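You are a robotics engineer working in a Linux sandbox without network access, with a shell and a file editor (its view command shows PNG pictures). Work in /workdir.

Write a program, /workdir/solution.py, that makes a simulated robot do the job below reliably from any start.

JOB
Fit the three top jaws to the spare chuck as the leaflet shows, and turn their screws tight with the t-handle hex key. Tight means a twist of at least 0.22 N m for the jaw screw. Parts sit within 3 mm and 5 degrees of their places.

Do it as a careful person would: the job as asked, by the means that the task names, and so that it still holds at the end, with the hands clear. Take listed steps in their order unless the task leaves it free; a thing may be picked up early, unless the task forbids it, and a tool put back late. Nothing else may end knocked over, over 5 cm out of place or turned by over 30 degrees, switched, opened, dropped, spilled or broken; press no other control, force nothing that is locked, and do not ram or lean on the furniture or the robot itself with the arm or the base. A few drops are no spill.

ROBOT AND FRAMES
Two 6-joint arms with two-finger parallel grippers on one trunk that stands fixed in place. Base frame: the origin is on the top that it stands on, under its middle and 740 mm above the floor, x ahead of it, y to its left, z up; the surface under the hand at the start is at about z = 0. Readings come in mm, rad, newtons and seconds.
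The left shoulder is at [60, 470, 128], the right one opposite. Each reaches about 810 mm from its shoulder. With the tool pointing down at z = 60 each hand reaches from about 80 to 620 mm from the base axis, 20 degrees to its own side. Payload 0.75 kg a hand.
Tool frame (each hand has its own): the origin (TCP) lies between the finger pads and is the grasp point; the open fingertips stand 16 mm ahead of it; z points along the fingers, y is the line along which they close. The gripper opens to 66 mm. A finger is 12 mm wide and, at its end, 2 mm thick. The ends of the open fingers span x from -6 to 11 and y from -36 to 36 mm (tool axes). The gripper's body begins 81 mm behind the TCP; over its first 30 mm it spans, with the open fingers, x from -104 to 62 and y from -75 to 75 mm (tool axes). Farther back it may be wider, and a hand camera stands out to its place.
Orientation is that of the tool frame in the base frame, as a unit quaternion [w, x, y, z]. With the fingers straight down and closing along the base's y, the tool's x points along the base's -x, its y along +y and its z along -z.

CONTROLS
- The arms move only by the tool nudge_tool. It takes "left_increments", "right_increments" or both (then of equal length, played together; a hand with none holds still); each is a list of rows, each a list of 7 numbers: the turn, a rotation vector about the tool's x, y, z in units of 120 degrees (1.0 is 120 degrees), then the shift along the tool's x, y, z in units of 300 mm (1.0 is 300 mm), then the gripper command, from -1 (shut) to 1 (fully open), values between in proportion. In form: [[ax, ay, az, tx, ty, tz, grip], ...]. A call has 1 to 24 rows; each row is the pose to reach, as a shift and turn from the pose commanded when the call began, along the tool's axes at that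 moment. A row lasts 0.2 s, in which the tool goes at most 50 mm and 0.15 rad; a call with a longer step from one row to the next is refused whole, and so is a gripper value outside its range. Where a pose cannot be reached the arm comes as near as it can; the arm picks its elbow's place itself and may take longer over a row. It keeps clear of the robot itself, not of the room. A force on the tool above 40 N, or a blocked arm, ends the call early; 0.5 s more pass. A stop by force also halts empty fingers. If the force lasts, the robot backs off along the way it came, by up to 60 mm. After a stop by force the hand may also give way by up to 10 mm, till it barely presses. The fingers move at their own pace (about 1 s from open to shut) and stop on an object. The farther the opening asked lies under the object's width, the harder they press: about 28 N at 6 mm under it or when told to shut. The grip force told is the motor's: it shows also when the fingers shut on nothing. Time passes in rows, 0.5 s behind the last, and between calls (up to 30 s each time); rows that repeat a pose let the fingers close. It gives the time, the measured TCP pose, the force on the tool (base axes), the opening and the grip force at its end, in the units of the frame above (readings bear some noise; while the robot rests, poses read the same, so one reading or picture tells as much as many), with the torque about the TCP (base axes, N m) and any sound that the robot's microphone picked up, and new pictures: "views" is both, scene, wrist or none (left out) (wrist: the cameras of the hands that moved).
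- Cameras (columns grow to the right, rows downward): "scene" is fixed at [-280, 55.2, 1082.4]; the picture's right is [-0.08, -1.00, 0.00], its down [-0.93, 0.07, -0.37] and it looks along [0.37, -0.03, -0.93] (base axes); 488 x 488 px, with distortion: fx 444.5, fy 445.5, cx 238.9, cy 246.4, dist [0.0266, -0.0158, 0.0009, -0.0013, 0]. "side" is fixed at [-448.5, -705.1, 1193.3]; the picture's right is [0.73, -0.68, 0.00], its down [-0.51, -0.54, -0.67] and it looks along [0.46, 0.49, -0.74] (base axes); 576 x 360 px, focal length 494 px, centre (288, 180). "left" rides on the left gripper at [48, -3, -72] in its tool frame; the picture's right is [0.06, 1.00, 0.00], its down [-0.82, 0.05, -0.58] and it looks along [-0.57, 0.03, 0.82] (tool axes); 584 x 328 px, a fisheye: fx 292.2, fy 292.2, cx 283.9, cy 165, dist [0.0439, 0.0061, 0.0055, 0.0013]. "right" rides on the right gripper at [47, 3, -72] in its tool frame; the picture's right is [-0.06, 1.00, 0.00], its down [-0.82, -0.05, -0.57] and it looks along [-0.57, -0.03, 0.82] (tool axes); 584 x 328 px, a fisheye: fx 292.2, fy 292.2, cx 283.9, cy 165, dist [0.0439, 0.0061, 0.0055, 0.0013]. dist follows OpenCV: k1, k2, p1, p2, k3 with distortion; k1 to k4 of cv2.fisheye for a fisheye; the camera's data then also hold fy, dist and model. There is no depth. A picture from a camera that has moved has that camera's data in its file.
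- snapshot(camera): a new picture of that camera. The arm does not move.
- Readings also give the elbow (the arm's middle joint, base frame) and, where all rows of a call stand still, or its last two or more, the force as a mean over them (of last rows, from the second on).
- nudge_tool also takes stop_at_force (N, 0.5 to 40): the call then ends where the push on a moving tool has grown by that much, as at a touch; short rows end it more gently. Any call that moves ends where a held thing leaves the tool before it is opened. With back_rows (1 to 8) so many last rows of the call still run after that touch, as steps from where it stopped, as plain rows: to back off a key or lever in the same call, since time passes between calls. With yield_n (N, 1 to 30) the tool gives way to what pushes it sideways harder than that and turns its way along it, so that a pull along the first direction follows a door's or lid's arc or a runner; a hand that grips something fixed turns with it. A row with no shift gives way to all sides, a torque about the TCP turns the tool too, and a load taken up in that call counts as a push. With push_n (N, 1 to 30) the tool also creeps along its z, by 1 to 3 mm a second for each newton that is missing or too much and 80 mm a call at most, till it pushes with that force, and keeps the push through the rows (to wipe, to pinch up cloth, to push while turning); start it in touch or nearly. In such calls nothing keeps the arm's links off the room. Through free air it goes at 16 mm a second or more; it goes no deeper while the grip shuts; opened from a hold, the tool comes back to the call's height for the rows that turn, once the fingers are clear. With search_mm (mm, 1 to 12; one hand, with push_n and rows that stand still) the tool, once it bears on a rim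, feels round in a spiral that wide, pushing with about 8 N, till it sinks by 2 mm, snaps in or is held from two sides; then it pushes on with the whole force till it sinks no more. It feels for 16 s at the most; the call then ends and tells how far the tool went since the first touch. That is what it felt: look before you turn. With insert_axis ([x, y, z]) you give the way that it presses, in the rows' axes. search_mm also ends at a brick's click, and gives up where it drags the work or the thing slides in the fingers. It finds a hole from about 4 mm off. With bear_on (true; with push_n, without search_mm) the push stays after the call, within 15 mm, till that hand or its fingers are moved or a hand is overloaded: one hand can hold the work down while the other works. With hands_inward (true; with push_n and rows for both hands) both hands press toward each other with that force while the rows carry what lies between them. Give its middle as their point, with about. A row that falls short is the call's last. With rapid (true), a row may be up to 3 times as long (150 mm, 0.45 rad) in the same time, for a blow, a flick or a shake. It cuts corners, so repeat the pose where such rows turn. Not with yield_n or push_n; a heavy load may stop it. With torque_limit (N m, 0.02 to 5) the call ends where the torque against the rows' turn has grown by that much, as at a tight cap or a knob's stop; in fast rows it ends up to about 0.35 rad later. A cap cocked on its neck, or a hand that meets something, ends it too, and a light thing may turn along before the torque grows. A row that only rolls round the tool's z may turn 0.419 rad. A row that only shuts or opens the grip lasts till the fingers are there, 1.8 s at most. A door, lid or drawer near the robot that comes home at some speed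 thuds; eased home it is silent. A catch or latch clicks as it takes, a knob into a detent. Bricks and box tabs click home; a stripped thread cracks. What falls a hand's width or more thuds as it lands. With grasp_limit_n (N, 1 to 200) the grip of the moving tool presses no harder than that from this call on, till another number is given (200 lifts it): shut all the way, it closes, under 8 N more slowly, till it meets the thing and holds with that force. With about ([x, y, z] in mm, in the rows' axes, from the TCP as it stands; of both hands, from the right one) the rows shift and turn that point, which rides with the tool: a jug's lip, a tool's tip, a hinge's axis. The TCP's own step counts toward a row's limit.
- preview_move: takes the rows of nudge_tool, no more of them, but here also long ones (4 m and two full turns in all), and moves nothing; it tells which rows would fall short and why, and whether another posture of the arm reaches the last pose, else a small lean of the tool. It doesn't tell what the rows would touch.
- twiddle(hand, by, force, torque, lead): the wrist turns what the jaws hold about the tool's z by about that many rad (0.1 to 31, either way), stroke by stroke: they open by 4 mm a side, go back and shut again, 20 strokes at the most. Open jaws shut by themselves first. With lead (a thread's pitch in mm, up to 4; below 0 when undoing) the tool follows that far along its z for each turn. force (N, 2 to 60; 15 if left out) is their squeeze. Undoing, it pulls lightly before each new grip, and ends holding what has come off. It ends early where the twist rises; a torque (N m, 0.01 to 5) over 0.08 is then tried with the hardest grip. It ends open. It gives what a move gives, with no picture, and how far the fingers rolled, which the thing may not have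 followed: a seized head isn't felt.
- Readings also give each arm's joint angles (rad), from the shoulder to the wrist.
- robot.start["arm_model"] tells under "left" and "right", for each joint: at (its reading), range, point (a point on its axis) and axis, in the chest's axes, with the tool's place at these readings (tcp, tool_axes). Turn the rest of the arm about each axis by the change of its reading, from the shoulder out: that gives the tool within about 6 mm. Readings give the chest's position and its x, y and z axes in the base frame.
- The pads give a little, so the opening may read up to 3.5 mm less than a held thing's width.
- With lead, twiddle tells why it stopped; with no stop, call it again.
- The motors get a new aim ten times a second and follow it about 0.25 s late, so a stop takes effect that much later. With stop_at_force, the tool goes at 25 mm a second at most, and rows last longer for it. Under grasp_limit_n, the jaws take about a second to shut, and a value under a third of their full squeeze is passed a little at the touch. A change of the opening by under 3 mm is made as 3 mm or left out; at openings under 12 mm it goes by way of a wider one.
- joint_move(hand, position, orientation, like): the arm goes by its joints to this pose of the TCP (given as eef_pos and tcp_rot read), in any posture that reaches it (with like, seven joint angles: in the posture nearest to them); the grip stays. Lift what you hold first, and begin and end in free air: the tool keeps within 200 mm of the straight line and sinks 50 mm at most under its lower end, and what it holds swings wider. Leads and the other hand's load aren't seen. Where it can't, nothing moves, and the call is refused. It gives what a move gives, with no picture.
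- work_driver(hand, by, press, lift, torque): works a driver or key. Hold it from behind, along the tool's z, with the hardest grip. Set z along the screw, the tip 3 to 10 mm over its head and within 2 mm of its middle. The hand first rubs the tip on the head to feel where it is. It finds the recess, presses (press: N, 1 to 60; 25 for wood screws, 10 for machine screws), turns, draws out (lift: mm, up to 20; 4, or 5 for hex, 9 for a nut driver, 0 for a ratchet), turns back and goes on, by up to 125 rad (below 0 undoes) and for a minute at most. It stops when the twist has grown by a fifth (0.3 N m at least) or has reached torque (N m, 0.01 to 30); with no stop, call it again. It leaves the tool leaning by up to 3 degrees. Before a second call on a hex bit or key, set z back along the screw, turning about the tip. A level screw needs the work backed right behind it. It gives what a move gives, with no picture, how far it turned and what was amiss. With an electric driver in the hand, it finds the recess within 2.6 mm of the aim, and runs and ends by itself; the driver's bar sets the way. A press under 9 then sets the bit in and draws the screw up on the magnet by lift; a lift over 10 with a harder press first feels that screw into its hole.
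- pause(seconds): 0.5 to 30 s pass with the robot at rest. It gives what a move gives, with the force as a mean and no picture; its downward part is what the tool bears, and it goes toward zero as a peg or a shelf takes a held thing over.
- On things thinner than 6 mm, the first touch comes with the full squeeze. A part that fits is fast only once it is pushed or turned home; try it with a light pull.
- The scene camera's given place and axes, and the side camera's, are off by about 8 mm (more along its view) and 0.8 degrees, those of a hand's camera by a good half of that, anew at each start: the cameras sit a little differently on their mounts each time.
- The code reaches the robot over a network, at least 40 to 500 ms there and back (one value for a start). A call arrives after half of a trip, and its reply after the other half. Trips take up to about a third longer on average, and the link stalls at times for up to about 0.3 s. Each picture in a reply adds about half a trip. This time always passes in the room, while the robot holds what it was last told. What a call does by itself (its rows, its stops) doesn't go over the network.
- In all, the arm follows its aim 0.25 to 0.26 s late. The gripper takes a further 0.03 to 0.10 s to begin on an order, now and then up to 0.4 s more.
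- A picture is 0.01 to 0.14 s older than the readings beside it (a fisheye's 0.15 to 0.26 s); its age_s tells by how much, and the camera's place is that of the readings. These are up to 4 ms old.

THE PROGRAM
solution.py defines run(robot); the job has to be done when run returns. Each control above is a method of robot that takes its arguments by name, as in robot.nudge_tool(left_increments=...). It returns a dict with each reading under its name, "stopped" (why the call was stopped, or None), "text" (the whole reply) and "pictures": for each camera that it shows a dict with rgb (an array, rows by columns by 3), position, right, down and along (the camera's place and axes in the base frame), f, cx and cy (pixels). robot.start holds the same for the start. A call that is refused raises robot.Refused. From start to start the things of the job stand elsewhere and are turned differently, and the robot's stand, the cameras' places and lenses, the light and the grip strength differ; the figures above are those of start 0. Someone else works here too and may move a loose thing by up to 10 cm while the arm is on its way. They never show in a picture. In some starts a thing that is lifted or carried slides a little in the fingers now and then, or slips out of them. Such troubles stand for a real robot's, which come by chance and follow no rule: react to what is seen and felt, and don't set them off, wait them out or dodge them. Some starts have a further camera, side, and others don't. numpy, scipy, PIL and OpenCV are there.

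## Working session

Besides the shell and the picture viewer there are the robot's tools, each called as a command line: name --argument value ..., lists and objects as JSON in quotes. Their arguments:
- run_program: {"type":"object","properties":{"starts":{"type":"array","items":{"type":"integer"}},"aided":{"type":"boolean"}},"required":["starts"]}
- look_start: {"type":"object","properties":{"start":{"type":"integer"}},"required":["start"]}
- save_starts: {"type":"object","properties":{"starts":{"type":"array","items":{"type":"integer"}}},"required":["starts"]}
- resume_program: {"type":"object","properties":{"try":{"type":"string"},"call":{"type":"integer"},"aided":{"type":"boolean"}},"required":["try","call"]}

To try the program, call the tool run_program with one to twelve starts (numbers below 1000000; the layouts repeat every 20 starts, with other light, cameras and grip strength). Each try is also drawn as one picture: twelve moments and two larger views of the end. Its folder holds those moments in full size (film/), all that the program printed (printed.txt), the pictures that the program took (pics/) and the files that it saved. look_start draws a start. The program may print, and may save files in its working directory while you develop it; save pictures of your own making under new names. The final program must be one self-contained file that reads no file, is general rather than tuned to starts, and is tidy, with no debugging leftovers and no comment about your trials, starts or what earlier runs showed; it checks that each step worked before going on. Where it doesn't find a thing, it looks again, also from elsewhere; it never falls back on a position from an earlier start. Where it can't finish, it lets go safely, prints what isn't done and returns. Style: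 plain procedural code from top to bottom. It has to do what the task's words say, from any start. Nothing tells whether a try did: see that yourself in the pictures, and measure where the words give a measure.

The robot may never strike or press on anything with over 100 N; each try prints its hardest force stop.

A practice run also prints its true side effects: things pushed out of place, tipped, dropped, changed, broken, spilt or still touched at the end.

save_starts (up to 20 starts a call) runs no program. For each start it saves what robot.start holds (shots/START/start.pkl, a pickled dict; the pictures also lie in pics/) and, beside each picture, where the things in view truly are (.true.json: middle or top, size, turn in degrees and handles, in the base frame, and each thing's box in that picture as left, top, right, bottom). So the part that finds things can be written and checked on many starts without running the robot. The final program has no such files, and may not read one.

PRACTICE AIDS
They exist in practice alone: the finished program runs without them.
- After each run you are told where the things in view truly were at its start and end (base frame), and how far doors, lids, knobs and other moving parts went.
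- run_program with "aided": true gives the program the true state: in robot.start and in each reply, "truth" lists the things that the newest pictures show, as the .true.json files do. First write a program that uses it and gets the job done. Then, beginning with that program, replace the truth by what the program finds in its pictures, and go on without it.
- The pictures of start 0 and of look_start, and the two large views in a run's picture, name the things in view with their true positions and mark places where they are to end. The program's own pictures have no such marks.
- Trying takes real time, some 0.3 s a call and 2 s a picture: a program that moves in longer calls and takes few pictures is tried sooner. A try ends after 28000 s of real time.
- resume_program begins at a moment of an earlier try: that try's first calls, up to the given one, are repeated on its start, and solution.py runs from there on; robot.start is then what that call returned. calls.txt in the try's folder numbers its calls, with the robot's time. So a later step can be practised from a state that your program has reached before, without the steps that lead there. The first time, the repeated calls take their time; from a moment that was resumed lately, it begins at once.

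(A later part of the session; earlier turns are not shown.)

```bash
cd /workdir; cat runs/022_start8/dev.txt | tail -150; ls runs/022_start8; wc -l src/* dev/*.py
```

```text
[492 705s] key 0.92 (180.6,-248.4,7.9 yaw 90.7 lean 0.2)
[495 708s] key 0.92 (180.6,-248.6,8.3 yaw 90.6 lean 0.1)
[497 712s] key held 13.9 (0.1,-0.7,76.9 yaw -179.9 lean 179.7)
[504 724s] key seen 0.83 (0.1,-0.7,76.9 yaw -179.9 lean 179.7) (1.6,-0.1,75.6 yaw -179.8 lean 179.9) [ 0.   0.3 76.9] [ 1.7  0.1 75.6]
[504 724s] jawed 0.85 (160.1,0.4,78.9 yaw -59.6 lean 0.4)
[510 736s] down (0.0,0.6,30.3 yaw -132.9 lean 0.2)
[511 740s]     (194.7,-57.8,109.2 yaw 152.1 lean 0.6) [0.9, 1.0, 8.4] 0.0 13.9
[512 745s]     (195.3,-57.7,108.9 yaw 77.2 lean 0.7) [-0.3, -0.8, 5.3] 0.0 13.9
[513 749s]     (195.7,-58.3,108.6 yaw 2.1 lean 0.4) [-0.2, -1.4, 5.4] 0.03 13.9
[514 754s]     (195.2,-58.6,108.3 yaw -73.0 lean 0.1) [0.8, -0.4, 6.9] 0.05 13.9
[514 754s] stroke [ 0.3  0.3 29. ] False False
[520 768s] down (-0.6,1.2,28.6 yaw -132.9 lean 0.1)
[521 773s]     (195.3,-57.0,107.7 yaw 152.7 lean 0.7) [2.2, -0.7, 5.7] 0.06 13.9
[522 777s]     (195.8,-57.3,107.3 yaw 77.4 lean 0.8) [0.7, -2.6, 3.2] 0.04 13.9
[523 782s]     (195.6,-57.0,106.7 yaw 2.4 lean 0.5) [2.7, 1.4, 10.3] 0.02 13.7
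[524 786s]     (196.0,-57.7,106.2 yaw -72.4 lean 0.2) [2.4, 1.1, 8.3] 0.04 13.9
[524 786s] stroke [ 1.1  1.3 26.9] False False
[531 802s] down (-1.3,0.6,27.7 yaw -133.0 lean 0.3)
[532 806s]     (194.0,-58.0,104.7 yaw 152.8 lean 0.3) [0.5, 0.7, 1.8] 0.05 13.9
[533 811s]     (194.9,-58.2,103.9 yaw 77.5 lean 0.2) [-1.5, -0.8, -2.6] 0.06 13.9
[534 815s]     (195.3,-59.7,103.1 yaw 2.6 lean 0.3) [-0.7, 1.9, 2.3] 0.02 13.7
[535 820s]     (194.3,-60.0,102.6 yaw -72.6 lean 0.3) [0.5, 1.8, 4.0] 0.04 13.7
[535 820s] stroke [-0.5 -1.1 23.3] False False
[542 836s] down (-0.1,0.0,25.7 yaw -133.0 lean 0.1)
[543 840s]     (195.3,-58.9,104.5 yaw 152.3 lean 0.3) [-1.6, -2.5, 5.1] 0.04 13.7
[544 844s]     (194.9,-58.7,104.5 yaw 77.5 lean 0.4) [-0.8, -1.1, 6.6] 0.03 13.7
[545 849s]     (194.3,-58.9,104.3 yaw 2.9 lean 0.4) [-0.7, -1.4, 3.3] 0.14 13.7
[546 852s]   STOP nudge_tool stopped in row 7 (right hand): the torque grew by the amount asked; the commanded pose is now the measured one
[546 852s]     (194.4,-58.5,104.0 yaw -21.0 lean 0.3) [-0.9, -1.9, -1.5] 0.02 13.9
[552 858s] twists [0.28, 0.36, 0.38, 0.46, 0.47, 0.52] 13.9
[554 859s] stroke [-0.4  0.2 24.6] True True
[554 859s] checkpoint tight554
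[562 870s] key seen 0.85 (-0.4,-0.1,76.9 yaw -179.9 lean 179.7) (0.4,0.4,74.7 yaw -180.0 lean 179.5) [-0.4 -0.3 76.9] [ 1.  -0.4 74.7]
[562 870s] jawed 0.85 (160.8,2.0,80.2 yaw -179.9 lean 0.1)
[568 882s] down (-0.1,1.2,30.3 yaw -118.9 lean 0.4)
[569 886s]     (94.0,3.4,110.5 yaw 166.4 lean 0.9) [0.3, 3.1, 7.7] 0.02 13.9
[570 891s]     (95.2,2.6,110.1 yaw 91.4 lean 0.9) [-0.7, -1.8, 0.0] 0.01 13.9
[571 895s]     (93.1,1.6,109.8 yaw 16.7 lean 0.1) [-1.5, -0.6, 5.3] 0.04 13.9
[572 900s]     (92.6,1.4,108.5 yaw -58.2 lean 0.2) [-0.2, 0.8, 5.9] 0.03 13.9
[572 900s] stroke [ 0.5 -0.5 28.3] False False
[578 914s] down (0.7,0.6,29.4 yaw -118.9 lean 0.3)
[579 919s]     (94.2,4.0,109.8 yaw 166.5 lean 0.9) [0.1, 3.8, 6.5] 0.02 13.7
[580 923s]     (95.2,3.2,109.6 yaw 91.2 lean 0.7) [0.5, -0.4, 2.8] -0.02 13.7
[581 928s]     (95.4,2.2,109.5 yaw 16.3 lean 0.6) [-0.1, -2.4, 1.7] -0.01 13.7
[582 932s]     (95.1,1.5,105.8 yaw -58.7 lean 0.1) [0.5, 1.2, 0.8] 0.05 13.7
[582 932s] stroke [ 2.9 -0.4 25.6] False False
[587 946s] down (0.4,-0.4,26.8 yaw -118.9 lean 0.2)
[588 950s]     (93.2,0.1,107.9 yaw 166.4 lean 0.2) [-0.5, 0.6, -1.2] 0.05 13.7
[589 955s]     (92.1,-1.6,108.7 yaw 91.7 lean 0.7) [-2.1, 1.0, -0.6] 0.0 13.7
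[590 960s]     (92.5,-3.3,109.0 yaw 16.4 lean 0.8) [-0.1, 2.1, -0.5] 0.04 13.7
[591 964s]     (90.4,-0.5,108.9 yaw -58.7 lean 0.7) [0.5, 4.8, 2.5] 0.02 13.7
[591 964s] stroke [-1.7 -2.4 28.7] False False
[596 978s] down (0.9,-0.0,28.6 yaw -119.0 lean 0.2)
[597 982s]     (94.2,1.0,107.4 yaw 166.7 lean 0.6) [-0.8, 1.7, 2.8] 0.01 13.7
[598 987s]     (92.4,-1.7,107.0 yaw 92.0 lean 0.6) [-1.9, 4.2, 8.8] 0.03 13.4
[599 991s]     (88.9,-3.5,107.0 yaw 17.1 lean 0.2) [-2.3, 0.7, -0.4] 0.0 13.4
[600 996s]     (87.7,0.2,106.8 yaw -58.2 lean 0.1) [-0.6, -0.8, 0.2] -0.01 13.2
[600 996s] stroke [-4.5 -1.7 26.6] False False
[605 1009s] down (-0.0,-0.4,27.0 yaw -118.4 lean 0.1)
[606 1014s]     (90.3,0.3,106.4 yaw 167.1 lean 0.3) [0.0, 2.9, 4.6] 0.02 13.4
[607 1018s]     (89.2,3.0,106.2 yaw 91.8 lean 0.7) [0.8, -0.1, 0.2] 0.05 13.4
[608 1023s]     (90.9,5.7,105.6 yaw 16.8 lean 0.5) [-0.1, -0.6, -0.2] 0.0 13.2
[609 1027s]     (93.4,3.7,102.1 yaw -58.3 lean 0.1) [0.5, 0.2, -0.4] 0.01 13.2
[609 1027s] stroke [ 1.3  1.8 21.9] False False
[614 1042s] down (2.8,1.3,26.4 yaw -119.0 lean 0.2)
[615 1046s]     (95.6,3.9,107.1 yaw 166.4 lean 1.0) [-0.8, 3.8, -0.5] 0.02 13.2
[616 1050s]     (95.9,3.6,107.0 yaw 91.2 lean 1.0) [0.1, 5.6, 1.3] 0.0 13.2
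[617 1055s]     (96.3,3.2,106.6 yaw 16.4 lean 0.8) [-0.4, 0.2, -1.4] 0.03 13.2
[618 1059s]     (96.2,3.9,106.6 yaw -58.9 lean 0.9) [1.4, 0.9, -0.4] -0.01 13.2
[618 1059s] stroke [ 4.1  2.  26.4] False False
[624 1074s] down (-0.0,1.9,26.5 yaw -118.6 lean 0.3)
[625 1079s]     (92.3,2.8,106.9 yaw 166.3 lean 0.6) [0.0, 1.0, -1.5] 0.0 13.2
[626 1083s]     (93.0,3.6,106.8 yaw 91.2 lean 0.6) [0.0, 5.6, 1.6] -0.02 13.2
[627 1088s]     (93.8,4.0,106.7 yaw 16.2 lean 0.6) [0.4, 5.0, 2.4] 0.0 13.2
[628 1092s]     (93.1,3.7,106.7 yaw -58.8 lean 0.6) [0.6, 3.2, 1.2] 0.01 13.2
[628 1092s] stroke [ 1.   1.8 26.4] False False
[635 1108s] down (-2.3,1.7,26.3 yaw -118.4 lean 0.3)
[636 1113s]     (89.2,3.8,107.0 yaw 166.8 lean 0.8) [0.0, 3.3, 0.6] 0.01 13.2
[637 1117s]     (89.5,4.5,106.8 yaw 91.7 lean 0.9) [0.8, 5.1, 0.7] 0.01 13.2
[638 1122s]     (90.9,3.8,106.6 yaw 16.4 lean 0.8) [0.4, 1.1, -0.9] -0.02 13.2
[639 1126s]     (92.3,3.5,105.4 yaw -58.6 lean 0.8) [1.9, 4.7, 2.4] 0.02 13.2
[639 1126s] stroke [ 0.2  1.6 25.2] False False
[646 1142s] down (-4.0,-0.7,27.0 yaw -118.5 lean 0.4)
[647 1147s]     (88.4,1.6,107.1 yaw 166.6 lean 0.7) [0.0, 2.6, -1.3] 0.02 13.2
[648 1151s]     (88.8,1.9,106.7 yaw 91.7 lean 0.6) [-0.1, 3.0, 0.0] 0.03 13.2
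[649 1156s]     (90.1,1.8,106.3 yaw 16.7 lean 0.5) [0.2, 4.2, 0.9] 0.0 13.2
[650 1160s]     (90.0,0.9,106.3 yaw -58.3 lean 0.6) [0.2, 3.4, 0.8] 0.02 13.2
[650 1160s] stroke [-2.2 -1.  26. ] False False
[656 1175s] down (-1.5,-2.0,26.0 yaw -118.8 lean 0.4)
[657 1180s]     (90.7,0.4,106.8 yaw 166.3 lean 0.8) [0.8, 4.4, -0.9] 0.0 13.2
[658 1184s]     (92.1,0.2,106.2 yaw 91.3 lean 0.7) [-0.1, 3.2, 0.4] 0.02 13.2
[659 1189s]     (92.4,-0.1,106.3 yaw 16.3 lean 0.5) [0.4, 5.5, 0.6] 0.01 13.2
[660 1193s]     (93.1,0.4,106.3 yaw -59.0 lean 0.9) [1.6, 4.5, 5.4] 0.01 13.2
[660 1193s] stroke [ 0.9 -1.5 26. ] False False
[666 1208s] down (1.7,-0.9,25.7 yaw -119.0 lean 0.2)
[667 1212s]     (94.1,1.1,106.2 yaw 166.2 lean 0.7) [0.0, -2.0, -2.1] 0.03 13.2
[668 1217s]     (93.4,1.2,106.5 yaw 91.2 lean 0.7) [0.3, -2.1, -2.5] 0.0 13.2
[669 1221s]     (94.8,2.1,106.2 yaw 16.3 lean 0.6) [0.0, 4.0, 3.9] 0.0 13.2
[670 1226s]     (96.7,2.4,105.9 yaw -59.0 lean 0.8) [2.1, 4.9, 6.9] 0.02 13.2
[670 1226s] stroke [ 4.5  0.6 25.6] False False
[670 1226s] Traceback (most recent call last):
  File "solution.py", line 1488, in run
    main(Spy(robot))
    ~~~~^^^^^^^^^^^^
  File "solution.py", line 1530, in main
    flow(robot, world)
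    ~~~~^^^^^^^^^^^^^^
  File "solution.py", line 1510, in flow
    tighten_all(robot, world)
    ~~~~~~~~~~~^^^^^^^^^^^^^^
  File "solution.py", line 1429, in tighten_all
    tighten(robot, world, hand, slot)
    ~~~~~~~^^^^^^^^^^^^^^^^^^^^^^^^^^
  File "solution.py", line 1387, in tighten
    raise Failed("a screw did not get tight")
<run_path>.Failed: a screw did not get tight

calls.txt
ck_tight554.pkl
dev.txt
film
film.png
log.pkl
pics
printed.txt
solution.py
views.pkl
   172 src/1_geometry.py
    90 src/2_models.py
   177 src/3_vision.py
   189 src/4_arms.py
   201 src/5_survey.py
   194 src/6_handling.py
   186 src/7_fitting.py
    72 src/8_screws.py
   158 src/9_key.py
    78 dev/L0.py
    14 dev/e1.py
    29 dev/e2.py
    22 dev/e3.py
    37 dev/e4.py
    24 dev/e5.py
    34 dev/e6.py
    19 dev/f1.py
    19 dev/f2.py
    49 dev/f3.py
    23 dev/f4.py
    18 dev/f5.py
    26 dev/fr.py
    23 dev/fr2.py
    20 dev/fr3.py
    14 dev/fr4.py
    14 dev/fr5.py
    64 dev/hook.py
    53 dev/joint.py
    29 dev/k1.py
    16 dev/kin.py
    29 dev/leaf.py
     8 dev/lg.py
    62 dev/lib0.py
    36 dev/m2.py
    28 dev/m3.py
    30 dev/m4.py
    40 dev/models0.py
    34 dev/models1.py
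    15 dev/mont.py
    59 dev/off.py
    20 dev/r1.py
    25 dev/r2.py
    17 dev/r3.py
    20 dev/r4.py
    21 dev/r5.py
    15 dev/r6.py
     7 dev/r7.py
    19 dev/s1.py
    17 dev/s2.py
    17 dev/show.py
    16 dev/t.py
    14 dev/tri.py
   279 dev/vis.py
    14 dev/zoom.py
  2906 total
```

```bash
cd /workdir; cat src/9_key.py; cat src/4_arms.py
```

```text
# ------------------------------------------------------------------ the key

KEY_GRIP = shift(z=77) @ down()
IN_HAND = (0.5, 4, 1, 4, 0.5, 3)
STROKE = 300


def take_key(robot, world, hand):
    """Takes the standing key by its handle, along its shaft, and draws it out. Gives the pose that it had."""
    key, arm = world["key"][0], ARMS[hand]
    flip = min((turn("z", 0), turn("z", 180)), key=lambda F: abs(joints(hand, key @ F @ KEY_GRIP)[5]))
    for _ in range(3):
        arm["opening"] = KINDS["key"][2]
        if not travel(robot, world, hand, within_reach(hand, level(key) @ flip @ shift(22, 0, 55) @ KEY_GRIP)):
            break
        for x, z in ((18, 38), (0, 0)):
            T, share, _ = locate(look(robot, hand), KEY, key, (2, 2, 8, 1.2, 1.2, 1.5), 25,
                                 [turn("z", a) for a in (-8, -4, 0, 4, 8)])
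            dp("key", round(share, 2), P(T))
            if share < 0.5:
                break
            key = T
            glide(robot, hand, within_reach(hand, key @ flip @ shift(x, 0, z) @ KEY_GRIP), step=6)
        else:
            settle(robot, hand, key @ flip @ KEY_GRIP, 0.8, (0, 0, 0))
            if grasp(robot, hand, "key", key):
                dp("key held", arm["width"], P(inv(arm["load"])))
                world["key"] = []
                glide(robot, hand, within_reach(hand, key @ shift(z=48 if key[2, 3] < 50 else 18) @ inv(arm["load"])), step=3)
                return key
            set_fingers(robot, hand, KINDS["key"][2])
    raise Failed(f"the {hand} hand could not take the key")


def key_at(hand, slot, height, wrist, x=0, y=0):
    """The tool's pose with the key upright so high over a screw's axis and the last joint at this angle."""
    arm, tip = ARMS[hand], hole_of(slot) @ shift(x, y, height)
    heading = 0
    for _ in range(2):
        heading += joints(hand, tip @ turn("z", heading) @ inv(arm["load"]))[5] - wrist
    return tip @ turn("z", heading) @ inv(arm["load"])


def key_room(hand, slot):
    """How well the hand reaches a screw with the key: the bend left in its elbow."""
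    return bend(hand, hole_of(slot["pose"]) @ shift(z=38) @ KEY_GRIP)


def twist(reply, hand):
    return reply[hand + "_wrist_torque"][2]


def stroke(robot, hand):
    """Turns the key through one stroke under a light push. Gives whether the twist rose."""
    feed = 0.5
    for _ in range(4):
        reply = roll(robot, hand, STROKE / 4, 4, feed, torque_limit=0.2)
        dp("   ", P(load(hand)), reply[hand + "_contact_force"], twist(reply, hand), ARMS[hand]["width"])
        if reply["stopped"] or twist(reply, hand) > 0.2:
            return True
        feed = np.clip((6 - reply[hand + "_contact_force"][2]) / 3, -1, 2)
    return False


def pull_tight(robot, hand):
    """Turns on in small steps to about twice the twist that is asked, then lets off. Gives the twist that it reached."""
    twists = []
    while len(twists) < 14 and sum(t > 0.46 for t in twists) < 2 and ARMS[hand]["q"][5] < 172:
        twists.append(twist(roll(robot, hand, 2), hand))
    dp("twists", twists, ARMS[hand]["width"])
    for _ in range(12):
        if twist(roll(robot, hand, -1.5), hand) < 0.05:
            break
    return min(sorted(twists)[-2:], default=0)


def tighten(robot, world, hand, slot):
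    """Runs a screw down with the held key and turns it tight. The key stays in its head."""
    arm, seen = ARMS[hand], slot["pose"]
    if not travel(robot, world, hand, within_reach(hand, key_at(hand, seen, 50, 0))):
        raise Failed("the key could not be brought to a screw")
    view = look(robot, hand)
    before = arm["load"]
    dp("key seen", round(see_load(view, IN_HAND), 2), P(inv(before)), P(inv(arm["load"])), before[:3, 3], arm["load"][:3, 3])
    arm["load"] = before
    seen = see_jawed(view, seen)
    top = 28 if slot["tight"] else 31.7
    for x, y in [(0, 0)] * 5 + list(ring(2, 0, 6)[:, :2]):
        glide(robot, hand, key_at(hand, seen, 38, arm["q"][5]), step=3)
        roll(robot, hand, -155 - arm["q"][5])
        settle(robot, hand, key_at(hand, seen, top + 4, -155, x, y), 1.0, arm["load"][:3, 3], 3)
        glide(robot, hand, key_at(hand, seen, top - 4.5, -155, x, y), step=2, free=False)
        dp("down", P(inv(hole_of(seen)) @ load(hand)))
        rose = stroke(robot, hand)
        tight = rose and pull_tight(robot, hand) > 0.33
        tip = (inv(hole_of(seen)) @ load(hand))[:3, 3]
        dp("stroke", tip, rose, tight)
        if tight or tip[2] < top - 4:
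            arm["load"] = inv(pose(hand)) @ shift(-tip[0], -tip[1]) @ load(hand)
            top = max(28, top - 1)
        if tight:
            slot["tight"] = True
            return
        if not arm["sure"]:
            renew_aim(robot, hand)
    raise Failed("a screw did not get tight")


def draw_key(robot, hand):
    renew_aim(robot, hand)
    glide(robot, hand, within_reach(hand, shift(z=18) @ pose(hand)), step=3)


def leave_key(robot, world, hand):
    """Lets go of the key where it stands and takes the hand away."""
    world["key"] = [level(load(hand))]
    set_fingers(robot, hand, 30)
    set_fingers(robot, hand, 56)
    glide(robot, hand, within_reach(hand, shift(z=50) @ pose(hand)), step=5)
    rest(robot, world, hand)


def put_key_back(robot, world, home):
    hand, arm = "right", ARMS["right"]
    for place in (level(home), level(home) @ turn("z", 180)):
        if travel(robot, world, hand, place @ shift(z=50) @ inv(arm["load"])):
            if lower_into(robot, hand, place @ shift(z=25), 17, 5, 0):
                glide(robot, hand, place @ shift(z=1) @ inv(arm["load"]), step=3, free=False)
                dp("home", P(inv(place) @ load(hand)))
                leave_key(robot, world, hand)
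                return
    raise Failed("the key could not be put back")


def tighten_all(robot, world):
    """The right hand fetches the key and tightens what it reaches. For the rest it stands the key in a screw's head."""
    near = [slot for slot in world["slots"] if key_room("right", slot) > 40]
    far = [slot for slot in world["slots"] if key_room("right", slot) <= 40]
    both = max(world["slots"], key=lambda slot: min(key_room("left", slot), key_room("right", slot)))
    home = take_key(robot, world, "right")
    turns = [("right", near)]
    if far:
        turns = [(hand, [slot for slot in slots if slot is not both] + [both]) for hand, slots in (("right", near), ("left", far))]
    for hand, slots in turns:
        if not ARMS[hand]["held"]:
            take_key(robot, world, hand)
        for slot in slots:
            tighten(robot, world, hand, slot)
            checkpoint(f"tight{DEV['n']}", world)
            if far and slot is both:
                leave_key(robot, world, hand)
            else:
                draw_key(robot, hand)
    if far:
        take_key(robot, world, "right")
    put_key_back(robot, world, home)


# ------------------------------------------------------------------ arms
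# The joints sag and stick, so each is commanded beyond its goal by a lead. Their readings are off by
# constant offsets, which are found from pictures of the chuck.

SHOULDER = {"left": np.array([60.0, 470, 128]), "right": np.array([60.0, -470, 128])}
UPPER_ARM, FOREARM, HAND = np.hypot(300, 59.55), 300.0, 199.8
CRANK = np.degrees(np.arctan2(59.55, 300))
JOINT_LOW = np.array([-170, -100, CRANK + 12, -170, 15, -170])
JOINT_HIGH = np.array([170, 67, 172, 170, 122, 170])
ARMS = {}


def forward(hand, q):
    """The tool's pose at these joint angles (degrees)."""
    return (shift(*SHOULDER[hand]) @ turn("z", q[0]) @ turn("y", q[1]) @ shift(59.55, 0, 300) @ turn("y", q[2])
            @ shift(z=FOREARM) @ turn("z", q[3]) @ turn("y", q[4]) @ turn("z", q[5]) @ shift(z=HAND))


def joints(hand, T):
    w = T[:3, 3] - T[:3, 2] * HAND - SHOULDER[hand]
    bend = np.arccos(np.clip((w @ w - UPPER_ARM ** 2 - FOREARM ** 2) / (2 * UPPER_ARM * FOREARM), -1, 1))
    pitch = (np.arctan2(np.hypot(w[0], w[1]), w[2])
             - np.arctan2(FOREARM * np.sin(bend), UPPER_ARM + FOREARM * np.cos(bend)))
    q = np.degrees([np.arctan2(w[1], w[0]), pitch, bend]) + [0, -CRANK, CRANK]
    M = (turn("z", q[0]) @ turn("y", q[1] + q[2])).T @ T
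    wrist = [np.arctan2(M[1, 2], M[0, 2]), np.arccos(np.clip(M[2, 2], -1, 1)), np.arctan2(M[2, 1], -M[2, 0])]
    return np.r_[q, np.degrees(wrist)]


def reachable(hand, T):
    q = joints(hand, T) - ARMS[hand]["offset"]
    return bool((q > JOINT_LOW).all() and (q < JOINT_HIGH).all())


def bend(hand, T):
    """How far the elbow is bent in this pose."""
    return joints(hand, T)[2] - CRANK


def within_reach(hand, T):
    """The pose, leaned toward the shoulder if the arm would have to be straight for it."""
    axis = unit(np.cross(T[:3, 3] - SHOULDER[hand], [0, 0, 1]))
    for degrees in range(20):
        leaned = frame(Rotation.from_rotvec(axis * np.radians(degrees)).as_matrix() @ T[:3, :3], T[:3, 3])
        if bend(hand, leaned) > 22:
            return leaned
    return T


def pose(hand):
    """Where the tool truly is."""
    return forward(hand, ARMS[hand]["q"] + ARMS[hand]["offset"])


def note(reply):
    for hand, arm in ARMS.items():
        w, *xyz = reply[hand + "_tcp_rot"]
        arm["q"] = joints(hand, frame(Rotation.from_quat([*xyz, w]).as_matrix(), reply[hand + "_eef_pos"]))
        arm["width"] = reply[hand + "_width"]
    return reply


def start_arms(robot):
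    for hand in SHOULDER:
        ARMS[hand] = {"offset": np.zeros(6), "bias": np.zeros(6), "side": np.zeros(6), "opening": 66.0,
                      "mount": None, "held": None, "load": None, "sure": False}
    note(robot.start)
    for hand, arm in ARMS.items():
        arm["aim"] = forward(hand, arm["q"])


def lead(q, side):
    """How far a command has to lie from the joints' angles to move each to the given side (-1 to 1)."""
    upper, fore, roll, bend = np.radians([q[1] + CRANK, q[1] + q[2], q[3], q[4]])
    out = UPPER_ARM * np.sin(upper) + FOREARM * np.sin(fore)
    sag = np.array([0, 0.0034 * (72 - out), -0.33, 0.4 * np.sin(fore) * np.sin(bend) * np.sin(roll),
                    -0.3 * (np.cos(fore) * np.sin(bend) + np.sin(fore) * np.cos(bend) * np.cos(roll)), 0])
    return sag + side * np.array([0.13, 0.38 + 0.0014 * out, 0.32, 0.14, 0.19, 0.15])


def rows(hand, poses):
    """The poses as rows. Their turns run on from row to row, also beyond half a circle."""
    out, spin = [], np.zeros(3)
    for T in poses:
        v = log(inv(ARMS[hand]["aim"]) @ T)
        spin = min(v[:3], v[:3] - 2 * np.pi * unit(v[:3]), key=lambda r: np.linalg.norm(r - spin))
        out.append([float(x) for x in (*spin / np.radians(120), *v[3:] / 300, ARMS[hand]["opening"] / 33 - 1)])
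    return out


def send(robot, hand, aims, **options):
    """Plays commanded poses, with rows put in between where a step is long."""
    arm, steps = ARMS[hand], [ARMS[hand]["aim"]]
    for T in aims:
        last = steps[-1]
        v = log(inv(last) @ T)
        count = int(max(np.linalg.norm(v[:3]) / 0.14, np.linalg.norm(v[3:]) / 45)) + 1
        steps += [last @ exp(v * (k + 1) / count) for k in range(count)]
    for k in range(1, len(steps), 24):
        part = steps[k:k + 24]
        reply = note(robot.nudge_tool(**{hand + "_increments": rows(hand, part)}, **options))
        arm["aim"] = part[-1]
        if reply["stopped"] or "push_n" in options or "out of reach" in reply["text"]:
            arm.update(aim=forward(hand, arm["q"]), sure=False)
            break
    if arm["held"] and arm["width"] < 4:
        arm["held"] = None
        raise Slipped
    return reply


def renew_aim(robot, hand):
    """Rows count from the commanded pose, which is known only roughly after a stop or a push. This sets it anew."""
    arm = ARMS[hand]
    aim = forward(hand, arm["q"] + lead(arm["q"], 0))
    x, y, z, w = Rotation.from_matrix(aim[:3, :3]).as_quat()
    try:
        note(robot.joint_move(hand=hand, position=aim[:3, 3].tolist(), orientation=[float(v) for v in (w, x, y, z)]))
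    except robot.Refused:
        return
    arm.update(aim=aim, sure=True, bias=np.zeros(6), side=np.zeros(6))


def follow(robot, hand, path, free=True, **options):
    """Leads the arm through true joint angles. In free air it learns from how far it ends off."""
    arm, aims = ARMS[hand], []
    last = arm["q"]
    for q in np.array(path) - arm["offset"]:
        arm["side"] = np.clip(arm["side"] + np.clip((q - last) / 0.08, -2, 2), -1, 1)
        if not aims:
            aims.append(forward(hand, last + arm["bias"] + lead(last, arm["side"])))
        aims.append(forward(hand, q + arm["bias"] + lead(q, arm["side"])))
        last = q
    reply = send(robot, hand, aims, **options)
    if free and not reply["stopped"]:
        arm["bias"] += 0.35 * np.clip(last - arm["q"], -2, 2)
    return reply


def swing(robot, hand, T):
    """A long move through free air, straight in the joints."""
    a, b = joints(hand, pose(hand)), joints(hand, T)
    count = int(np.max(np.abs(b - a) / [4, 4, 4, 6, 6, 7])) + 2
    return follow(robot, hand, [a + (b - a) * s for s in np.r_[np.arange(1, count) / (count - 0.5), 1]])


def glide(robot, hand, T, step=8.0, **options):
    """A straight move of so many mm a row."""
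    start = pose(hand)
    v = log(inv(start) @ T)
    count = int(max(np.linalg.norm(v[3:]), np.linalg.norm(v[:3]) * 200) / step) + 1
    return follow(robot, hand, [joints(hand, start @ exp(v * (k + 1) / count)) for k in range(count)], **options)


def settle(robot, hand, T, tolerance=1.0, point=(0, 0, 14), tries=6):
    """Glides again and again till a point of the tool is near enough to where the pose T puts it."""
    for _ in range(tries):
        miss = apply(pose(hand), point) - apply(T, point)
        if np.linalg.norm(miss) < tolerance and np.linalg.norm(log(inv(pose(hand)) @ T)[:3]) < 0.02:
            return True
        glide(robot, hand, T)
    return np.linalg.norm(apply(pose(hand), point) - apply(T, point)) < tolerance


def roll(robot, hand, degrees, step=8, feed=0, **options):
    """Turns the tool about its z by so many degrees a row, going forward along it by feed."""
    start, count = ARMS[hand]["aim"], int(abs(degrees) / step) + 1
    return send(robot, hand, [start @ shift(z=feed * s) @ turn("z", degrees * s)
                              for s in np.arange(1, count + 1) / count], **options)


def set_fingers(robot, hand, opening):
    ARMS[hand].update(opening=float(opening), held=None)
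    send(robot, hand, [ARMS[hand]["aim"]] * 2)
    return ARMS[hand]["width"]


def look(robot, hand):
    arm = ARMS[hand]
    note(robot.pause(seconds=0.5))
    view = dict(robot.snapshot(camera=hand)["pictures"][hand], hand=hand, q=arm["q"], width=arm["width"], blocked=[])
    view["smooth"] = cv2.GaussianBlur(view["rgb"].astype(np.float32), (0, 0), 0.6)
    if arm["mount"] is not None:
        view["tool"] = pose(hand)
        view["camera"] = view["tool"] @ arm["mount"]
        view["blocked"] = placed(finger_shape(arm["width"]), inv(arm["mount"]))["solids"]
    return view
```

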